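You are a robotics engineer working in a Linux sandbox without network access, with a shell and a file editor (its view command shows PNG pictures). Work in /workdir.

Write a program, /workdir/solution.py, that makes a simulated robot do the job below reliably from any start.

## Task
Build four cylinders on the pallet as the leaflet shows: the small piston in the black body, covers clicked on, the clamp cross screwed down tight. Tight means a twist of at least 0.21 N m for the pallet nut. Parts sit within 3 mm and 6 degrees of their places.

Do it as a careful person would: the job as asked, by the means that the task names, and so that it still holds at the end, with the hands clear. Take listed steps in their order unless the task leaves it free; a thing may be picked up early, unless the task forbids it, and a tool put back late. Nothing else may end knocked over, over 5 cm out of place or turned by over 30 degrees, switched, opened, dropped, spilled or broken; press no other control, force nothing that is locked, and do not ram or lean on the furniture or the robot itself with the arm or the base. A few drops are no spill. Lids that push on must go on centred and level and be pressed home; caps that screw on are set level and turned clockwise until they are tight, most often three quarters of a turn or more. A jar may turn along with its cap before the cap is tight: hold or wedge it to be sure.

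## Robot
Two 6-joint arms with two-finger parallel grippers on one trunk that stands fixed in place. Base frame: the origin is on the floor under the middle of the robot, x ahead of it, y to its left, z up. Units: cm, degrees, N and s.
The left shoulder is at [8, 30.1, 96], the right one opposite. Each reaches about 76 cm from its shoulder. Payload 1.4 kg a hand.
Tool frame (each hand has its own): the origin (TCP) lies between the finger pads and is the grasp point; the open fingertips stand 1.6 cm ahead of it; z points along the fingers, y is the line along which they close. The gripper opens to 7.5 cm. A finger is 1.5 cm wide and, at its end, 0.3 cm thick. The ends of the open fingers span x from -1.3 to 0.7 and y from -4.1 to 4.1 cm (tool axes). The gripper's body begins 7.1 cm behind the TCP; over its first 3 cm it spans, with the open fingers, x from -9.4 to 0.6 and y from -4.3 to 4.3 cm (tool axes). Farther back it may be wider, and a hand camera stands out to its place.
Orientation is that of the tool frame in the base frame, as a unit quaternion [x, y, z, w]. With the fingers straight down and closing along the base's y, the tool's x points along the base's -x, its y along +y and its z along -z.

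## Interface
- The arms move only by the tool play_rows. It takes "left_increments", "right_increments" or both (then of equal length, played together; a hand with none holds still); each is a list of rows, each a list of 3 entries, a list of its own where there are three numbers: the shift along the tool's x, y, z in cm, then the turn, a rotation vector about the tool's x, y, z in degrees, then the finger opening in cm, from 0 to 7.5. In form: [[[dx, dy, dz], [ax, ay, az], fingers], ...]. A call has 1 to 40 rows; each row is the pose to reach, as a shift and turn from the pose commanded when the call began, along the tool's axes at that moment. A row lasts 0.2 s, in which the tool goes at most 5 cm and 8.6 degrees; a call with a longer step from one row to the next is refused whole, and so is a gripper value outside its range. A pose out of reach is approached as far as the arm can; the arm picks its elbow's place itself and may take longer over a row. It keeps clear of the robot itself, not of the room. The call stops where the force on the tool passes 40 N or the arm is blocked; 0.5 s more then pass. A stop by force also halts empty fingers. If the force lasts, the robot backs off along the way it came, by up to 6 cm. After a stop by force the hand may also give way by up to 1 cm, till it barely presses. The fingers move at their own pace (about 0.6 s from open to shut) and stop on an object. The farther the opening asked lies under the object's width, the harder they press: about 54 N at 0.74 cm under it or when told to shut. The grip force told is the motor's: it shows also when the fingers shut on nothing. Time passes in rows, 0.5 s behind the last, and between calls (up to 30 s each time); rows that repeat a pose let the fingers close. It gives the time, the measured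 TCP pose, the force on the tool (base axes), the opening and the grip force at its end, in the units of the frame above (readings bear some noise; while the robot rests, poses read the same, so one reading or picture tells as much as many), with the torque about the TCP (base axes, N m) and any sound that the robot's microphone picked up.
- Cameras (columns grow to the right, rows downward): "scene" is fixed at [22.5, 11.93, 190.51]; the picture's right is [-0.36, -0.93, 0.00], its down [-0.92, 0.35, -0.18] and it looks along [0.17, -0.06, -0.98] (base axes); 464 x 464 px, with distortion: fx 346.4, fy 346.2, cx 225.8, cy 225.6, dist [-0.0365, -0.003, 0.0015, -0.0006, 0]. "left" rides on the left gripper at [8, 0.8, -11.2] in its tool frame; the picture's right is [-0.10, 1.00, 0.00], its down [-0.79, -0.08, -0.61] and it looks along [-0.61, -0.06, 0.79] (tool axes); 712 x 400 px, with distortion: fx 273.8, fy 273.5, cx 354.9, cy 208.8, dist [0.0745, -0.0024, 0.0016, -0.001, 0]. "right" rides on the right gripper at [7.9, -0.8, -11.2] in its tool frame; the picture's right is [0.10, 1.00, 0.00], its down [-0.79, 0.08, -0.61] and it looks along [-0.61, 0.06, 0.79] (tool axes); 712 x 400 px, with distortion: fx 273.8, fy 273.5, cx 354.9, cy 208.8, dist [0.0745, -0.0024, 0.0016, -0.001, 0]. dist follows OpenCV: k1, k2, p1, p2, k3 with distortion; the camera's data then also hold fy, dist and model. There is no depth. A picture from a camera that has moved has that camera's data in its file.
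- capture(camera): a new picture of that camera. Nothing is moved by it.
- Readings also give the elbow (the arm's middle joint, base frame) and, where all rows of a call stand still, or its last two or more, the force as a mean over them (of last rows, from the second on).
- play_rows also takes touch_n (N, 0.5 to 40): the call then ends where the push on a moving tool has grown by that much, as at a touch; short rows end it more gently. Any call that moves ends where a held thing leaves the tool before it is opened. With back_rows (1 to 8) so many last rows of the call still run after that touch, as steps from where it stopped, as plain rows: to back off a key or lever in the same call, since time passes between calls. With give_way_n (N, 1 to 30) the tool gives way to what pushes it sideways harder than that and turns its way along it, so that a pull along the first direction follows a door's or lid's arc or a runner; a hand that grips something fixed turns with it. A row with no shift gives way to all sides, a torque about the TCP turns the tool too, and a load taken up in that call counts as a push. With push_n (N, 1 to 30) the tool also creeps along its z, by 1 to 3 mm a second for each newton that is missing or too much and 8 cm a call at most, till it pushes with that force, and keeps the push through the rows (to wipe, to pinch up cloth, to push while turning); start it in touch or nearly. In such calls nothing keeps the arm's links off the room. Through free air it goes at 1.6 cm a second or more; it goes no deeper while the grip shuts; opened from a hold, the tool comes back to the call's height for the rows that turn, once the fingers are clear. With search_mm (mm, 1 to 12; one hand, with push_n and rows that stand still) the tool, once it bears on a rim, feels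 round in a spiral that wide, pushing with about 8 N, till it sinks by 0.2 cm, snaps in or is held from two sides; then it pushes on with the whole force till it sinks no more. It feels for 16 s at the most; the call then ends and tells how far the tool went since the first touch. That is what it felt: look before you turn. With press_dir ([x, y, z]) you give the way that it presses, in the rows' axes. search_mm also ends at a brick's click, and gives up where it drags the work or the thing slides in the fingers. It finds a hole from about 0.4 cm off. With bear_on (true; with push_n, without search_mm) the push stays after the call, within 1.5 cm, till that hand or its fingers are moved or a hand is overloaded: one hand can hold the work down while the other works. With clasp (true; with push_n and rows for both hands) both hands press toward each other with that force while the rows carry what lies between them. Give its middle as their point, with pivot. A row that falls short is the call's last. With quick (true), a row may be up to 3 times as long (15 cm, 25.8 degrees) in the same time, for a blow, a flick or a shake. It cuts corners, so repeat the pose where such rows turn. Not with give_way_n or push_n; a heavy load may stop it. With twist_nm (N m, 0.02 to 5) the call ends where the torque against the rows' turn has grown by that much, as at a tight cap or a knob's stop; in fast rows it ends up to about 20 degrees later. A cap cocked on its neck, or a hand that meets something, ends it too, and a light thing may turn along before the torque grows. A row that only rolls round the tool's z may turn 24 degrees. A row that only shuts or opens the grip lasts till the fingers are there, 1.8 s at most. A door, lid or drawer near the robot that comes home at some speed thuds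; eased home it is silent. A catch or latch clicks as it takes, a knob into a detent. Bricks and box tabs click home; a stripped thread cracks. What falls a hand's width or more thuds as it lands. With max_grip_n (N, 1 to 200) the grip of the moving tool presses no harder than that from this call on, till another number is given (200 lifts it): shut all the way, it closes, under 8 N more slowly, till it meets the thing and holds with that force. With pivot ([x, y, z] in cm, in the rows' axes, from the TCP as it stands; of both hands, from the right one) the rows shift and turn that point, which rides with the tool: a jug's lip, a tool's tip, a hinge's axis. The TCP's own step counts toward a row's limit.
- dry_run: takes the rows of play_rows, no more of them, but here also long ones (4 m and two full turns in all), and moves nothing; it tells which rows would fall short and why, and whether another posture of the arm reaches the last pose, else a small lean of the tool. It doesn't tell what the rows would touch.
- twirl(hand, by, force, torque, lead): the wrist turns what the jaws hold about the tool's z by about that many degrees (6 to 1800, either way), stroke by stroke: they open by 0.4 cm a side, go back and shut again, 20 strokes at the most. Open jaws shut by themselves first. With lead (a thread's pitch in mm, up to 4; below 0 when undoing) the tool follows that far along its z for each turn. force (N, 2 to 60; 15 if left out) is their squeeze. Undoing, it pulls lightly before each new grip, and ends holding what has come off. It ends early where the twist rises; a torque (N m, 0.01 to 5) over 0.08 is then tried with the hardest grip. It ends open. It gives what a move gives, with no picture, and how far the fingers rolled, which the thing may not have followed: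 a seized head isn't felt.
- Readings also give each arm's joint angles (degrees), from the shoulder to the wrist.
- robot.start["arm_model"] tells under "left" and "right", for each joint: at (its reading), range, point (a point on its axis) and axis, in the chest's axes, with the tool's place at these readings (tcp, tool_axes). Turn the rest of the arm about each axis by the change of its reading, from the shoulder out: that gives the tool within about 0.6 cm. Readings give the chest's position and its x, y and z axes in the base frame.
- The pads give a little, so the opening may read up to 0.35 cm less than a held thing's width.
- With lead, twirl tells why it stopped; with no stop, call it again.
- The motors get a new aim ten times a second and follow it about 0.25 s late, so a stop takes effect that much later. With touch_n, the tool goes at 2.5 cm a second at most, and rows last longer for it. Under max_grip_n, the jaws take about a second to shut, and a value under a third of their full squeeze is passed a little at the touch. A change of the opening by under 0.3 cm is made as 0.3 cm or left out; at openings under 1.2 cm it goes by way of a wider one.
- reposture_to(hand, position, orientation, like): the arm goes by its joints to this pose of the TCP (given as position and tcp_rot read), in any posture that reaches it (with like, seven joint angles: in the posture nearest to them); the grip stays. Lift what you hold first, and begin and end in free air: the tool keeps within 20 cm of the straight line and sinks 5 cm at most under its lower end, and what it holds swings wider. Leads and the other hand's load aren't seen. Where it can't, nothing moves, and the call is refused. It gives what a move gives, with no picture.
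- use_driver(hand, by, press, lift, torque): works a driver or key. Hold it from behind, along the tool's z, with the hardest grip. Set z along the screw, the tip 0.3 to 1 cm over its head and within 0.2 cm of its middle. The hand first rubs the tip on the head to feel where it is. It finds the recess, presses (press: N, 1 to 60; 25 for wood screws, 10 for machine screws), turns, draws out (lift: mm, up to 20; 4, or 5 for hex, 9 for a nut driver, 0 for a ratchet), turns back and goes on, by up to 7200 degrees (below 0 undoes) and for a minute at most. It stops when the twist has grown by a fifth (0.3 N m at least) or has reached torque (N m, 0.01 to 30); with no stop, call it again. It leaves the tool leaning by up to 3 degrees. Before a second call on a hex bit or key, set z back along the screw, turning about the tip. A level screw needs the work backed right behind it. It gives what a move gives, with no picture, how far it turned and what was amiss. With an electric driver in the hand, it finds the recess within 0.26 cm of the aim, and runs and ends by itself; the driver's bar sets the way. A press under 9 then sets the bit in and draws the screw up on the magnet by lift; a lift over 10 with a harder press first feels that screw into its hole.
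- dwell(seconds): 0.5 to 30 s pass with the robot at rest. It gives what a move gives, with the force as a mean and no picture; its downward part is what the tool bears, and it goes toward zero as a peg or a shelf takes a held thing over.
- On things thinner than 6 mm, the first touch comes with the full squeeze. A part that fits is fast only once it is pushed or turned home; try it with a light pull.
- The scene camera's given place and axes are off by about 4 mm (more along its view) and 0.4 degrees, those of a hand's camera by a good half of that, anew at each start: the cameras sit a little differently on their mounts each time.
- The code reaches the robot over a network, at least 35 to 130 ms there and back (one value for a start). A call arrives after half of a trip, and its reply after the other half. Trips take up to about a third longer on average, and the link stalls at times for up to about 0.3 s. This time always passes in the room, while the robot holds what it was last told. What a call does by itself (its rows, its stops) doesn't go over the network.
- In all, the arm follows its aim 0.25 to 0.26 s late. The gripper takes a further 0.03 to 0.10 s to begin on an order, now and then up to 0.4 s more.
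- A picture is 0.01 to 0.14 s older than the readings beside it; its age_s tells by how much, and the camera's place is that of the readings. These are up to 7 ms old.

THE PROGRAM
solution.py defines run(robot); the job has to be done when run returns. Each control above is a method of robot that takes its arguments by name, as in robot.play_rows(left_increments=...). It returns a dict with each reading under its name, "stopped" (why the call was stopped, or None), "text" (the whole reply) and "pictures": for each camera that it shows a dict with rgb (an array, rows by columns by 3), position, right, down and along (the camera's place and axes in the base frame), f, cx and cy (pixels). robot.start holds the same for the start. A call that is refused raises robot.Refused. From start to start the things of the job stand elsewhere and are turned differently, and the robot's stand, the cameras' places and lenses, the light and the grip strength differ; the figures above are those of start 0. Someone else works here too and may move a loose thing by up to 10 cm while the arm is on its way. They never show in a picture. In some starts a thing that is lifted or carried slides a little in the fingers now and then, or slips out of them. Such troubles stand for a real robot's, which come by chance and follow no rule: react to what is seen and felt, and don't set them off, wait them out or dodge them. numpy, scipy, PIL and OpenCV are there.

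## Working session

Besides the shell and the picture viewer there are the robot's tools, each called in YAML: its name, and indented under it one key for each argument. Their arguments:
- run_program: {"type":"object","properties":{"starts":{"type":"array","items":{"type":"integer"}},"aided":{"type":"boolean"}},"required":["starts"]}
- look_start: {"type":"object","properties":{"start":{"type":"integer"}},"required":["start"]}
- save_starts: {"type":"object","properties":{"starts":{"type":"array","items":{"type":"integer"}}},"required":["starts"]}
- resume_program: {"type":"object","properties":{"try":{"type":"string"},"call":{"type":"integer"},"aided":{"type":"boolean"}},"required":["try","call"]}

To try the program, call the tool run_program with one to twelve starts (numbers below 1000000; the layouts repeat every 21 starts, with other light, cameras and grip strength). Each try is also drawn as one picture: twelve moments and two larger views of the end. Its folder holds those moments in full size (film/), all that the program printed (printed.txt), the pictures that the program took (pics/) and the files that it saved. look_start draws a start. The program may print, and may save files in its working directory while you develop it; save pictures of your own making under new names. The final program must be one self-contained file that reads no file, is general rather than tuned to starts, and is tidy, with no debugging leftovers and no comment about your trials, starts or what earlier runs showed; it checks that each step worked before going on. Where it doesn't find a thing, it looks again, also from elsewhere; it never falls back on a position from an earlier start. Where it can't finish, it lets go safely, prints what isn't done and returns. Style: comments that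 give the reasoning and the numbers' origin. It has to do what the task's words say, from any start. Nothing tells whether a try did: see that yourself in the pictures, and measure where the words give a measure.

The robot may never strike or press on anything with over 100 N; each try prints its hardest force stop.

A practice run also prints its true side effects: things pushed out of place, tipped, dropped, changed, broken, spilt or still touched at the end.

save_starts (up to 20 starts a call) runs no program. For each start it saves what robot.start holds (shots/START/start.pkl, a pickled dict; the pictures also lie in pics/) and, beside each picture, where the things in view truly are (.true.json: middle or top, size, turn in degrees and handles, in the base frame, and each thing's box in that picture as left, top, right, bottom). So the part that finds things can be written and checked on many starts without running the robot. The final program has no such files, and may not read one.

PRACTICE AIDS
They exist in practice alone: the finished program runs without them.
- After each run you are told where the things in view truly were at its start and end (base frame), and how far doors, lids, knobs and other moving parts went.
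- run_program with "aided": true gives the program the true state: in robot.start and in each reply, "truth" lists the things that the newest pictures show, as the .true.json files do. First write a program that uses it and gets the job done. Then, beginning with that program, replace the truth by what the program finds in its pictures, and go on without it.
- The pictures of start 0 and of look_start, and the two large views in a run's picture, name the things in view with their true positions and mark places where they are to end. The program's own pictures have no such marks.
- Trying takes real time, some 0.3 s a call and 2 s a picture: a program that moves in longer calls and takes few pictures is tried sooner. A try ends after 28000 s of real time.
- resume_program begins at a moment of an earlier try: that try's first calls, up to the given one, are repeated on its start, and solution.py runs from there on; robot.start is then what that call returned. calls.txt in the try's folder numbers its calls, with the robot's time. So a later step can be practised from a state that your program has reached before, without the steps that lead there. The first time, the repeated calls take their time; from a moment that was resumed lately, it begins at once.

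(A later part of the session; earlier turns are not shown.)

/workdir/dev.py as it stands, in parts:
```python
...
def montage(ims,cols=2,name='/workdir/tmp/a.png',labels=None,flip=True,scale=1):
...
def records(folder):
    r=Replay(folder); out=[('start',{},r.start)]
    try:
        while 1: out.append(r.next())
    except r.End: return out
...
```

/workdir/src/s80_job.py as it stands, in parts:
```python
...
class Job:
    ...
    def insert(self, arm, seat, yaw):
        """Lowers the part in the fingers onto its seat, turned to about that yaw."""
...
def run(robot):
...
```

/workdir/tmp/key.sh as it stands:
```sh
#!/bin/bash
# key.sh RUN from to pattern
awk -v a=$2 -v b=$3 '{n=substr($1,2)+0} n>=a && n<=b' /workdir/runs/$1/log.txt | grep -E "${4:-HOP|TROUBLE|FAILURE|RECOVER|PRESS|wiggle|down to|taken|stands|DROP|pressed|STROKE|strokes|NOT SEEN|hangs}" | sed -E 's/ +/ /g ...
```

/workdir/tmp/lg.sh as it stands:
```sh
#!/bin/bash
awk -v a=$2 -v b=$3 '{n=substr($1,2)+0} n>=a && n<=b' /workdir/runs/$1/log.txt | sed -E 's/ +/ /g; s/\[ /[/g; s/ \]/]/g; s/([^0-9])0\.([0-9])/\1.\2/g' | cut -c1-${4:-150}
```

```bash
cd /workdir; for s in 42 44 45 46 31; do echo == $s; n=$(grep -m1 -n "FORCED" runs/019_start$s/log.txt | sed -E 's/.*\[([0-9]+) .*/\1/'); tmp/key.sh 019_start$s $n 9999 'HOP|FORCED|DROPPED|FALLEN|loose [0-9]|THREAD|FAILURE|RECOVER|TROUBLE|stands|taken' 130 | grep -v hold | head -22; done
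```

```text
== 42
[204 214] FORCED DROP small piston 14 16 45
[209 223] DROPPED small piston [42.54 -2.28 80.27]
[209 223] FAILURE the small piston left the fingers
[214 228] loose 9 .975 40.0 4.25
[214 228] FALLEN? small piston [43.29 -1.84 75.13] lean 98
[220 235] loose 3 .9166666666666666 132.0 5.5
[220 235] FALLEN small piston [43.28 -1.83 75.09] lean 97
[220 235] FAILURE no small piston is within reach
[220 235] TROUBLE no small piston is within reach 
== 44
[240 246] FORCED DROP small piston 10 16 0
[244 252] DROPPED small piston [59.96 -11.68 82.23]
[244 252] FAILURE the small piston left the fingers
[246 254] loose 3 .6818181818181818 44.0 2.25
[246 254] FALLEN? small piston [58.29 -19.85 75.04] lean 106
[252 265] loose 2 .6590909090909091 44.0 .5
[252 265] FALLEN? small piston [53.82 -18.51 75.11] lean 86
[256 272] loose 1 .6788321167883211 137.0 2.25
[256 272] FALLEN small piston [53.87 -18.54 75.05] lean 86
[256 272] HOP small piston [53.87 -18.54] right cost 35.1 tilt 30 yaw -15 Pinch lean 86 to 96 [41.38 -23.64 75.39] False
[266 286] HOP small piston [53.83 -18.46] right cost 30.7 tilt 35 yaw -15 Pinch lean 86 to 101 [41.43 -23.63 75.69] False
[275 298] HOP small piston [53.8 -18.47] right cost 31.0 tilt 40 yaw -20 Pinch lean 86 to 101 [41.42 -23.63 75.7] False
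[279 306] HOP small piston [53.83 -18.55] right cost 30.2 tilt 25 yaw -20 Pinch lean 86 to 91 [41.36 -23.64 75.03] False
[289 319] HOP small piston [53.88 -18.55] right cost 30.2 tilt 25 yaw -20 Pinch lean 86 to 91 [41.36 -23.64 75.03] False
[299 332] HOP small piston [53.88 -18.56] right cost 30.2 tilt 25 yaw -20 Pinch lean 86 to 91 [42.36 -23.64 75.03] False
[309 346] HOP small piston [53.89 -18.54] right cost 30.2 tilt 25 yaw -20 Pinch lean 86 to 91 [42.36 -23.64 75.03] False
[318 358] HOP small piston [53.89 -18.55] right cost 30.2 tilt 25 yaw -20 Pinch lean 86 to 91 [42.36 -23.64 75.03] False
[326 369] HOP small piston [53.93 -18.55] right cost 30.2 tilt 25 yaw -20 Pinch lean 86 to 91 [42.36 -23.64 75.02] False
[334 380] HOP small piston [53.9 -18.55] right cost 30.2 tilt 25 yaw -20 Pinch lean 86 to 91 [42.36 -23.64 75.02] False
[341 391] HOP small piston [53.9 -18.54] right cost 30.2 tilt 25 yaw -20 Pinch lean 86 to 91 [42.36 -23.64 75.02] False
[350 403] HOP small piston [53.92 -18.55] right cost 30.2 tilt 25 yaw -20 Pinch lean 86 to 91 [42.36 -23.64 75.02] False
[360 416] HOP small piston [53.9 -18.5] right cost 30.2 tilt 25 yaw -20 Pinch lean 86 to 91 [42.36 -23.64 75.02] False
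== 45
[237 210] FORCED DROP small piston 13 16 30
[242 218] DROPPED small piston [52.18 .13 86.4]
[242 218] FAILURE the small piston left the fingers
[261 242] loose 1 .6666666666666666 51.0 4.75
[261 242] FALLEN? small piston [51.4 -11.37 74.57] lean 28
[270 256] loose 1 .6666666666666666 27.0 .0
[270 256] FALLEN? small piston [51.18 -11.41 75.18] lean 98
[283 273] loose 1 .6666666666666666 21.0 4.0
[283 273] FALLEN? small piston [51.57 -10.81 74.66] lean 28
[298 292] loose 4 .7142857142857143 21.0 1.5
[298 292] FALLEN? small piston [50.18 -9.58 75.96] lean 99
[308 306] loose 3 .8 30.0 -.25
[308 306] FALLEN? small piston [50.94 -10.76 74.91] lean 96
[328 327] loose 1 .6666666666666666 18.0 .0
[328 327] FALLEN? small piston [30.03 56.67 74.32] lean 25
[346 352] loose 1 .7272727272727273 22.0 3.0
[346 352] FALLEN? small piston [78.41 11.47 74.6] lean 96
[357 369] loose 3 .875 32.0 1.75
[357 369] FALLEN? small piston [50.75 -11.33 74.74] lean 98
[372 385] loose 1 .8518518518518519 27.0 -2.0
[372 385] FALLEN? small piston [51.98 -10.66 74.36] lean 27
[396 412] loose 2 .7272727272727273 22.0 2.0
== 46
[253 273] FORCED DROP large piston 12 22 45
[258 282] DROPPED large piston [46.9 -8.06 84.21]
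[258 282] FAILURE the large piston left the fingers
[261 284] loose 2 .6839826839826842 46.2 -.5
[261 284] FALLEN? large piston [49.77 -6.5 74.25] lean 9
[267 292] loose 5 .9619651347068148 126.2 .25
[267 292] FALLEN large piston [48.85 -7.03 75.46] lean 102
[267 292] HOP large piston [48.85 -7.03] right cost 30.0 tilt 20 yaw 30 Pinch lean 102 to 102 [33.72 -17.53 75.42] False
[284 308] taken large piston width .86 off [.16 -.09 1.03]
[361 388] loose 2 .6755319148936171 37.6 2.25
[361 388] FALLEN? large piston [79.97 23.69 75.31] lean 86
[369 406] loose 1 .7317073170731706 32.8 3.75
[369 406] FALLEN? large piston [50.75 16.46 77.14] lean 19
[375 422] loose 1 .675213675213675 23.4 -1.0
[375 422] FALLEN? large piston [76.3 .56 74.9] lean 94
[386 442] loose 1 .7142857142857143 12.6 .25
[386 442] FALLEN? large piston [56.36 8.75 75.92] lean 25
[391 454] loose 1 .7222222222222221 18.0 .0
[391 454] FALLEN large piston [54.51 8.68 76.15] lean 94
[391 454] FAILURE no large piston is within reach
[391 454] TROUBLE no large piston is within reach 
== 31
[284 263] FORCED DROP small piston 8 10 45
[289 270] DROPPED small piston [57.29 -9.26 81.31]
[289 270] FAILURE the small piston left the fingers
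[294 274] loose 3 .6785714285714286 22.4 7.0
[294 274] FALLEN? small piston [56.64 -9.23 75.61] lean 25
[300 282] loose 1 .70703125 51.1 4.75
[300 282] FALLEN small piston [57.6 -10.82 73.76] lean 26
[300 282] HOP small piston [57.6 -10.82] right cost 6.0 tilt 56 yaw 105 Grip lean 26 to 0 [60.91 -6.6 76.2] True
[309 294] HOP small piston [57.62 -10.82] right cost 6.0 tilt 56 yaw 105 Grip lean 26 to 0 [60.91 -6.6 76.2] True
[325 311] HOP small piston [57.68 -10.87] right cost 5.7 tilt 54 yaw 105 Grip lean 25 to 0 [60.91 -6.6 76.2] True
[331 321] HOP small piston [57.74 -10.9] right cost 5.2 tilt 58 yaw 105 Grip lean 25 to 0 [60.92 -6.6 76.2] True
[340 332] HOP small piston [57.78 -10.92] right cost 5.2 tilt 58 yaw 105 Grip lean 25 to 0 [60.92 -6.59 76.2] True
[346 342] loose 3 .7804878048780488 24.6 7.75
[346 342] FALLEN? small piston [56.91 -8.97 75.57] lean 26
[352 350] HOP small piston [57.84 -10.85] right cost 5.8 tilt 56 yaw 100 Grip lean 25 to 0 [60.93 -6.59 76.2] True
[367 367] HOP small piston [57.94 -10.79] right cost 5.9 tilt 56 yaw 105 Grip lean 25 to 0 [60.94 -6.59 76.2] True
[384 383] HOP small piston [57.99 -10.76] right cost 6.2 tilt 56 yaw 105 Grip lean 25 to 0 [60.94 -6.59 76.2] True
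[397 399] HOP small piston [57.97 -10.73] right cost 6.6 tilt 58 yaw 105 Grip lean 26 to 0 [60.94 -6.59 76.2] True
[408 414] HOP small piston [57.92 -10.7] right cost 7.0 tilt 60 yaw 105 Grip lean 26 to 0 [60.95 -6.59 76.2] True
[421 429] HOP small piston [57.93 -10.66] right cost 7.3 tilt 60 yaw 105 Grip lean 26 to 0 [60.95 -6.59 76.2] True
[427 439] HOP small piston [57.89 -10.64] right cost 7.7 tilt 62 yaw 105 Grip lean 26 to 0 [60.95 -6.59 76.2] True
[434 452] HOP small piston [57.87 -10.63] right cost 7.6 tilt 62 yaw 105 Grip lean 26 to 0 [60.95 -6.59 76.2] True
```

```bash
cd /workdir && cat > tmp/crop.py <<'E'
# crop.py run:n:x:y:z[:half] ... raw pictures round a place (true base frame approx., by the logged tool pose)
import sys,re; sys.path.insert(0,'/workdir')
import dev,cv2,numpy as np
ims=[];lab=[]
for a in sys.argv[1:]:
    run,n,*c=a.split(':'); im=cv2.imread(f'/workdir/runs/{run}/look/{int(n):04d}.jpg')[:,:,::-1]
    if c: y0,y1,x0,x1=map(int,c); im=im[y0:y1,x0:x1]
    ims.append(cv2.resize(im,None,fx=470/im.shape[1],fy=470/im.shape[1],interpolation=cv2.INTER_AREA)); lab.append(run[-2:]+':'+n)
dev.montage(ims,3,labels=lab,flip=False)
E
for s in 44 46 31 45; do ls runs/019_start$s/look | awk -F. '$1>240 && $1<312' | tr '\n' ' ' | sed 's/.jpg//g'; echo; done; tmp/lg.sh 019_start44 256 266 150; tmp/lg.sh 019_start46 267 300 150 | grep -v "looked for" | head -50
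```

```text
0246 0248 0250 0252 0254 0256 0258 0264 0266 0268 0273 0275 0277 0279 0281 0287 0289 0291 0297 0299 0301 0307 0309 0311 
0244 0249 0253 0261 0264 0267 0270 0283 0287 0290 0297 0306 
0241 0245 0256 0260 0269 0272 0276 0280 0284 0294 0297 0300 0306 0309 
0245 0248 0252 0258 0261 0264 0267 0270 0274 0277 0280 0283 0289 0292 0295 0298 0302 0305 0308 
[256 272] look shift [-.06 -.06 -.02] [-.01 .13 -.08] basepl:.98/160 largep:.82/21 largep:.82/52 blackb:.89/39 spring:.89/13 redbod:.86/34 redbod:.95/
[256 272] loose 1 .6788321167883211 137.0 2.25
[256 272] FALLEN small piston [53.87 -18.54 75.05] lean 86
[256 272] HOP small piston [53.87 -18.54] right cost 35.1 tilt 30 yaw -15 Pinch lean 86 to 96 [41.38 -23.64 75.39] False
[257 277] r 12 rows [57.33 -19.22 80.93] lag [-.14 -.25 -.51] F [.1 -.2 .5] T [-.03 .02 .04] w 2.84 
[258 277] look shift [.03 .14 .06] [.07 -.02 .08] basepl:.97/78 blackb:.96/60 redbod:1.00/3 redbod:.95/25 pallet:.93/186 spring:.92/14 spring:.97/11 c
[258 277] gap .2 miss [.25 .42 5.05]
[259 278] r 4 rows [57.08 -19.51 76.38] lag [-.12 -.25 -.46] F [-.3 .2 .7] T [-.03 .03 -.01] w 2.84 
[260 279] r 1 rows [56.87 -19.59 75.67] lag [.11 -.17 -.18] F [-1.6 -1.2 .8] T [-.03 0. 0.] w 2.84 
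[261 280] r 1 rows [57.01 -19.51 75.83] lag [.21 -.16 -.07] F [-1.7 -.6 0.] T [.01 -.05 .01] w 2.84 
[262 281] r 1 rows [57.22 -19.53 76.05] lag [.09 -.14 -.19] F [-1.5 .1 .2] T [-.02 -.03 -.05] w 2.84 
[263 282] r 1 rows [57.22 -19.53 76.04] lag [-.03 -.12 -.3] F [0. -.9 -.3] T [-.01 .02 .03] w 2.84 
[264 282] look shift [-.01 .04 .01] [-.01 .03 .03] basepl:.98/95 blackb:.74/43 pallet:.95/183 spring:.86/15 spring:.96/7 clampc:.72/245 smallp:.43/94
[264 282] looked for ['small piston'] new []
[264 282] gap .2 miss [.11 .02 .11]
[265 286] r 15 rows [52.53 -14.31 89.01] lag [-.15 .06 -.02] F [.8 .5 .7] T [-.05 -.02 -.02] w 7.51 
[266 286] look shift [-.09 -.2 -.06] [-.03 0. -.08] basepl:.96/195 cover:1.00/29 largep:.82/39 blackb:.80/33 redbod:.92/13 redbod:.96/41 silver:.82/25
[266 286] looked for ['clamp cross'] new [('clamp cross', array([58.57, -24.54]))]
[266 286] HOP small piston [53.83 -18.46] right cost 30.7 tilt 35 yaw -15 Pinch lean 86 to 101 [41.43 -23.63 75.69] False
[267 292] drift .4889771640300751
[267 292] look shift [.03 -.11 -.03] [-.05 .23 -.05] basepl:.97/112 clampc:.99/173 cover:.90/52 largep:.88/9 largep:.73/25 spring:.79/14 spring:.80/18
[267 292] loose 5 .9619651347068148 126.20000000000002 .25
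[267 292] FALLEN large piston [48.85 -7.03 75.46] lean 102
[267 292] HOP large piston [48.85 -7.03] right cost 30.0 tilt 20 yaw 30 Pinch lean 102 to 102 [33.72 -17.53 75.42] False
[268 299] r 13 rows [51.92 -5.2 80.58] lag [-.06 -.12 -.32] F [-.5 .4 1.1] T [-.01 .06 -.01] w 2.82 
[270 299] drift .45724424719810486
[270 299] look shift [-.07 .07 0.] [-.04 .01 .1] basepl:.98/151 clampc:.92/231 cover:.95/75 largep:.60/17 pallet:.96/191 cover:1.00/15 silver:.78/23 r
[270 299] gap 2.6362798 miss [-.06 .19 4.87]
[271 301] r 4 rows [51.82 -5.31 76.06] lag [.04 -.12 -.17] F [-3.3 -1.6 1.5] T [-.02 0. 0.] w 2.82 
[272 302] r 1 rows [51.83 -5.33 75.67] lag [.13 -.11 -.12] F [-2.5 .1 1.2] T [.02 0. -.01] w 2.82 
[273 302] r 1 rows [52.04 -5.31 75.75] lag [.01 -.11 -.16] F [-3.3 -.7 .4] T [-.02 -.02 -.03] w 2.82 
[274 303] r 1 rows [52.03 -5.36 75.72] lag [-.1 -.05 -.16] F [-.4 1. -.2] T [0. -.01 -.05] w 2.82 
[275 304] r 1 rows [51.99 -5.28 75.73] lag [-.18 -.09 -.19] F [5.8 2.9 .6] T [0. .03 -.04] w 2.82 
[277 304] drift 1.9960753917694092
[278 305] r 2 rows [51.95 -5.29 75.68] lag [-.14 -.08 -.14] F [.3 2.1 .3] T [-.01 0. 0.] w 2.82 
[280 305] drift 1.6088659763336182
[281 306] r 2 rows [51.95 -5.29 75.68] lag [-.14 -.08 -.14] F [1.4 1. .5] T [-.03 .05 0.] w 2.82 
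[283 306] drift .3377699851989746
[283 306] look shift [-0. -0. -.03] [-.06 -.02 0.] basepl:.97/142 clampc:.89/183 cover:.87/94 pallet:.89/122 silver:.88/18 redbod:.85/23 largep:.92/96
[283 306] gap 2.6362798 miss [.04 .03 -.06]
[284 308] r 1 rows [51.82 -5.27 75.65] lag [-.01 -.1 -.13] F [-.6 -.7 .5] T [.01 .01 .01] w .86 
[284 308] taken large piston width .86 off [.16 -.09 1.03]
[285 309] r 2 rows [51.46 -5.37 76.04] lag [.19 0. .62] F [2.1 .7 -.9] T [.01 -.04 .02] w .86 
[287 309] drift .6339560747146606
[287 309] hold share .94/79 surprise 2.6 loose [-0. .01 -.12 .05 .29 .01] used [.01 .01 -.08 .02 .17 .01]
[287 309] look shift [-.01 -.03 -.03] [.01 -0. -.01] *largep:.94/79 basepl:.98/124 clampc:.91/175 cover:.86/90 pallet:.89/146 silver:.85/17 redbod:.45
[288 313] r 14 rows [36.93 -16.04 77.66] lag [-.04 -.03 -.1] F [.3 -.7 -.5] T [.03 .01 .04] w .86 
[290 313] drift .8963799476623535
[290 313] hold share .96/79 surprise 2.9 loose [-0. 0. -.13 .01 .11 0.] used [.02 0. -.08 0. .1 0.]
[290 313] look shift [-.13 -.02 .02] [.01 .1 .07] *largep:.96/79 basepl:.96/47 clampc:1.00/6 cover:.98/47 spring:.91/21 spring:.92/21 cover:.86/111 pa
[291 314] r 3 rows [36.91 -16.01 76.66] lag [-.05 -.07 -.09] F [-.4 .4 .2] T [-.03 0. -.01] w .86 
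[292 315] r 2 rows [36.94 -16.04 76.1] lag [-.09 -.08 -.12] F [.2 .1 .3] T [.01 0. -.04] w .86 
[293 316] r 2 rows [36.95 -16.02 75.67] lag [-.14 -.12 -.16] F [-1.8 0. 3.1] T [0. .01 0.] w .86 
[293 316] down to 0 [.06 .04 0.]
[294 317] r 1 rows [37. -15.97 75.69] lag [-.19 -.17 -.18] F [-.9 -.1 .5] T [-.02 .01 -.01] w 1.95 
[295 319] r 4 rows [36.75 -16.07 78.81] lag [.17 .02 .27] F [.1 0. -1.5] T [.02 -.02 -.01] w 1.95 
[297 319] drift .05847930163145065
[297 319] look shift [-0. .01 -.01] [-.03 .01 .01] basepl:.99/46 clampc:1.00/37 cover:.97/36 spring:.78/21 spring:.94/21 cover:.83/100 pallet:.56/35 c
[298 322] r 11 rows [29.62 -19.26 88.95] lag [.09 -.06 .05] F [-1.3 0. -.6] T [0. -.01 .03] w 7.49 
[300 322] drift 1.020416021347046
```

```bash
cd /workdir && python tmp/crop.py 019_start42:220:200:800:300:1100 019_start44:256:200:800:300:1100 019_start44:264:200:800:300:1100 019_start45:308:200:800:300:1100 019_start31:300:200:800:300:1100 019_start31:306:200:800:300:1100 019_start46:297:200:800:300:1100 019_start46:306:200:800:300:1100 019_start46:267:200:800:300:1100
```

```text
(no output)
```

View /workdir/tmp/a.png

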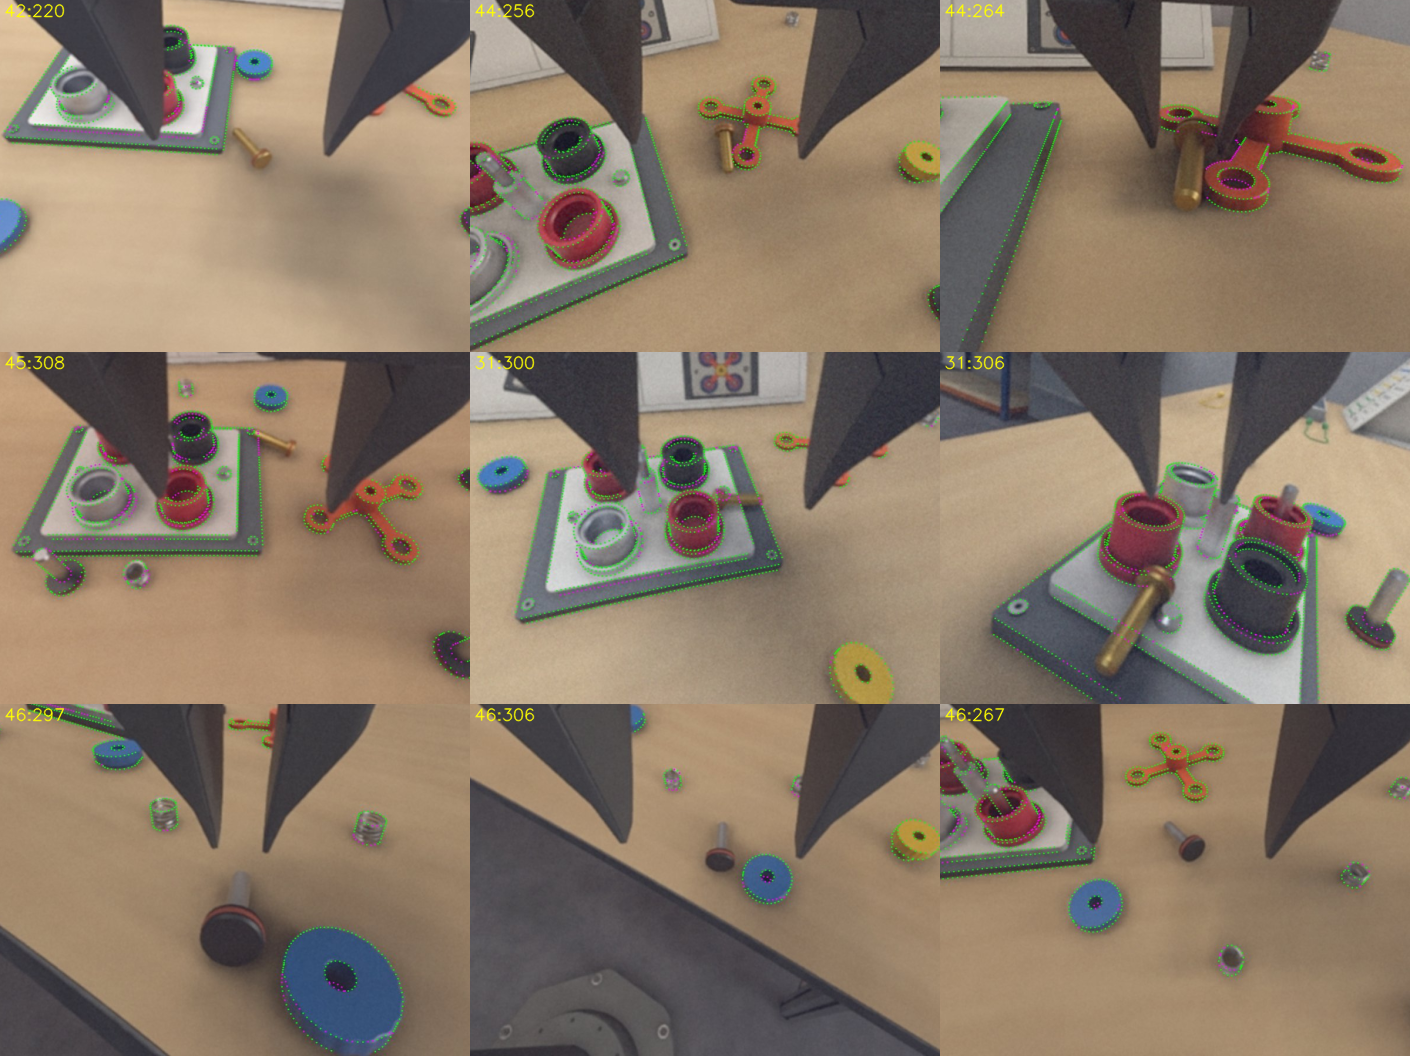

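```bash
cd /workdir && (for s in 42 44 31; do python tmp/dump.py 019_start$s /workdir/runs/sol019.py; done > tmp/d1.txt 2>&1 & for s in 45 46; do python tmp/dump.py 019_start$s /workdir/runs/sol019.py; done > tmp/d2.txt 2>&1; wait); grep 019 tmp/d1.txt tmp/d2.txt; python - <<'E'
import dev
R=dev.records('runs/019_start45')
for t in R[308][2]['truth']['things'] if isinstance(R[308][2]['truth'],dict) else R[308][2]['truth']:
    if 'small' in t['name']: print(t)
E
tmp/key.sh 019_start43 0 9999 'FORCED|DROPPED|FALLEN|THREAD|FAILURE|RECOVER|TROUBLE|stands (sp|cov|lar)|\] spring|emptyb|NOT SEEN' 100 | head -70; grep -h emptybore runs/019*/log.txt
```

```text
tmp/d1.txt:019_start42 56
tmp/d1.txt:019_start44 167
tmp/d1.txt:019_start31 120
tmp/d2.txt:019_start45 122
tmp/d2.txt:019_start46 107
{'name': 'small piston', 'centre': [51.4, -9.6, 75.3], 'size': [1.9, 1.9, 4.6], 'yaw': 175.0, 'tilt': 82, 'foot_top_z': [73.7, 76.8]}
[189 214] FAILURE the pallet doesn't go in
[305 366] FAILURE the pallet doesn't go in
[320 383] DROPPED pallet [59.39 18.37 81.04]
[320 383] FAILURE the pallet left the fingers
[324 387] FALLEN? pallet [57.31 25.95 73.95] lean 0
[328 396] FALLEN pallet [57.34 26.02 74.] lean 0
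[496 594] FORCED DROP large piston 18 20 30
[501 603] DROPPED large piston [50.58 -2.32 81.28]
[501 603] FAILURE the large piston left the fingers
[506 607] FALLEN? large piston [37.74 -2.69 75.09] lean 100
[512 616] FALLEN large piston [37.79 -2.73 75.42] lean 102
[566 708] FALLEN? large piston [33.62 23.06 75.42] lean 101
[570 714] FALLEN large piston [33.62 23.03 75.37] lean 101
[614 764] emptybore .3 5.
[614 764] stands large piston [-.12 .01 .08] lean .1
[629 781] FORCED DROP small piston 7 18 0
[633 786] DROPPED small piston [52.92 6.65 86.24]
[633 786] FAILURE the small piston left the fingers
[636 793] FALLEN? small piston [44.96 10.49 75.29] lean 99
[640 799] FALLEN small piston [44.98 10.47 75.17] lean 98
[681 851] emptybore .0823045267489712 12.15
[705 878] emptybore .07142857142857144 12.5
[705 878] stands large piston [.12 .05 -.01] lean .5
[729 904] emptybore .1267605633802817 14.1
[729 904] stands large piston [.01 .04 .04] lean .3
[739 919] FORCED DROP spring 7 15 45
[744 926] DROPPED spring [45.1 1.62 84.04]
[744 926] FAILURE the spring left the fingers
[748 930] FALLEN? spring [55.27 1.77 80.37] lean 93
[752 938] FALLEN spring [52.56 5.95 78.87] lean 2
[791 995] spring .7647058823529412 5.1
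[791 995] stands spring [.08 .17 0.] lean .0
[813 1021] spring .7435897435897436 15.6
[813 1021] stands spring [.06 -.03 0.] lean .0
[835 1053] spring .0 .0
[837 1057] spring .6638655462184874 5.95
[837 1057] stands spring [.07 .07 0.] lean .0
[872 1098] spring .26885245901639343 15.24
[874 1100] spring .0 .0
[876 1103] spring .0 .0
[876 1103] NOT SEEN spring
[878 1105] FALLEN? spring [57.44 .52 75.83] lean 3
[882 1113] FALLEN spring [54.18 -1.29 80.27] lean 3
[905 1143] spring .7246376811594202 17.25
[905 1143] stands spring [-.09 -.11 0.] lean .0
[916 1158] FORCED DROP cover 16 18 0
[920 1164] DROPPED cover [60.55 5.43 84.66]
[920 1164] FAILURE the cover left the fingers
[922 1167] FALLEN? cover [61.4 16.25 75.5] lean 178
[926 1174] FALLEN cover [61.47 16.24 75.38] lean 180
[945 1202] FALLEN? cover [40.52 30.69 74.2] lean 2
[949 1208] FALLEN cover [40.66 30.7 73.97] lean 1
[973 1246] stands cover [.08 0. .13] lean .2
[984 1264] stands cover [.06 .04 .01] lean .1
[1005 1290] stands cover [.03 -0. .18] lean .4
[1015 1305] stands cover [.08 -.02 .09] lean .9
[1037 1333] stands cover [-.05 .05 .2] lean 1.5
[1048 1349] stands cover [-.05 .01 .1] lean .3
[1080 1391] stands cover [.55 .4 1.67] lean 1.1
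[1193 1544] FAILURE the cover doesn't go in
[1197 1549] FALLEN? cover [54.42 -.8 79.08] lean 18
[1201 1559] FALLEN cover [54.25 -.9 79.29] lean 20
[1295 1703] NOT SEEN cover
[1297 1706] FALLEN? cover [45.37 -.23 75.51] lean 179
[1301 1715] FALLEN cover [45.35 -.17 75.44] lean 179
[1321 1744] FALLEN? cover [39.71 -21.39 74.15] lean 2
[1325 1752] FALLEN cover [39.81 -21.38 74.] lean 1
[1365 1803] stands cover [-.57 -.27 1.] lean .3
[1371 1811] FALLEN? cover [44.99 -7.63 74.55] lean 20
[1445 1938] TROUBLE the cover doesn't stay in its place 
[256 229] emptybore 0.6984924623115578 9.95
[272 250] emptybore 0.27272727272727276 6.599999999999999
[191 201] emptybore 0.09278350515463919 14.549999999999999
[614 764] emptybore 0.3 5.999999999999999
[681 851] emptybore 0.0823045267489712 12.15
[705 878] emptybore 0.07142857142857144 12.599999999999998
[729 904] emptybore 0.1267605633802817 14.199999999999998
[224 232] emptybore 0.27586206896551724 4.35
[198 213] emptybore 0.0 16.35
[218 236] emptybore 0.020833333333333336 14.399999999999999
[240 260] emptybore 0.089058524173028 19.65
```

```bash
cd /workdir; ls; wc -l src/*; cat build.sh; ls runs | tail -30
```

```text
__pycache__
build.sh
dev.py
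dev_tail.py
ex_base.py
old
pics
runs
shots
solution.py
src
start0
tmp
     9 src/s00_head.py
    75 src/s10_geom.py
   122 src/s20_shape.py
   180 src/s30_parts.py
   208 src/s40_fit.py
    58 src/s45_hand.py
    95 src/s50_kin.py
   183 src/s55_find.py
   343 src/s60_world.py
    68 src/s65_room.py
   221 src/s70_arm.py
   280 src/s75_plan.py
   597 src/s80_job.py
  2439 total
#!/bin/bash
# build.sh [extra file]: the development build; "final": without the harness
cd /workdir
if [ "$1" = final ]; then cat src/s*.py | grep -v '^ *note(' > solution.py; else cat src/s*.py $1 dev_tail.py > solution.py; fi
python -m py_compile solution.py && wc -l solution.py
015_start5
016_start26
016_start28
016_start30
016_start31
016_start34
016_start35
016_start36
016_start37
016_start38
016_start39
016_start40
016_start41
017_start13
017_start28
017_start31
017_start34
018_start1
018_start31
019_start31
019_start42
019_start43
019_start44
019_start45
019_start46
sol012.py
sol014.py
sol016.py
sol017.py
sol019.py
```

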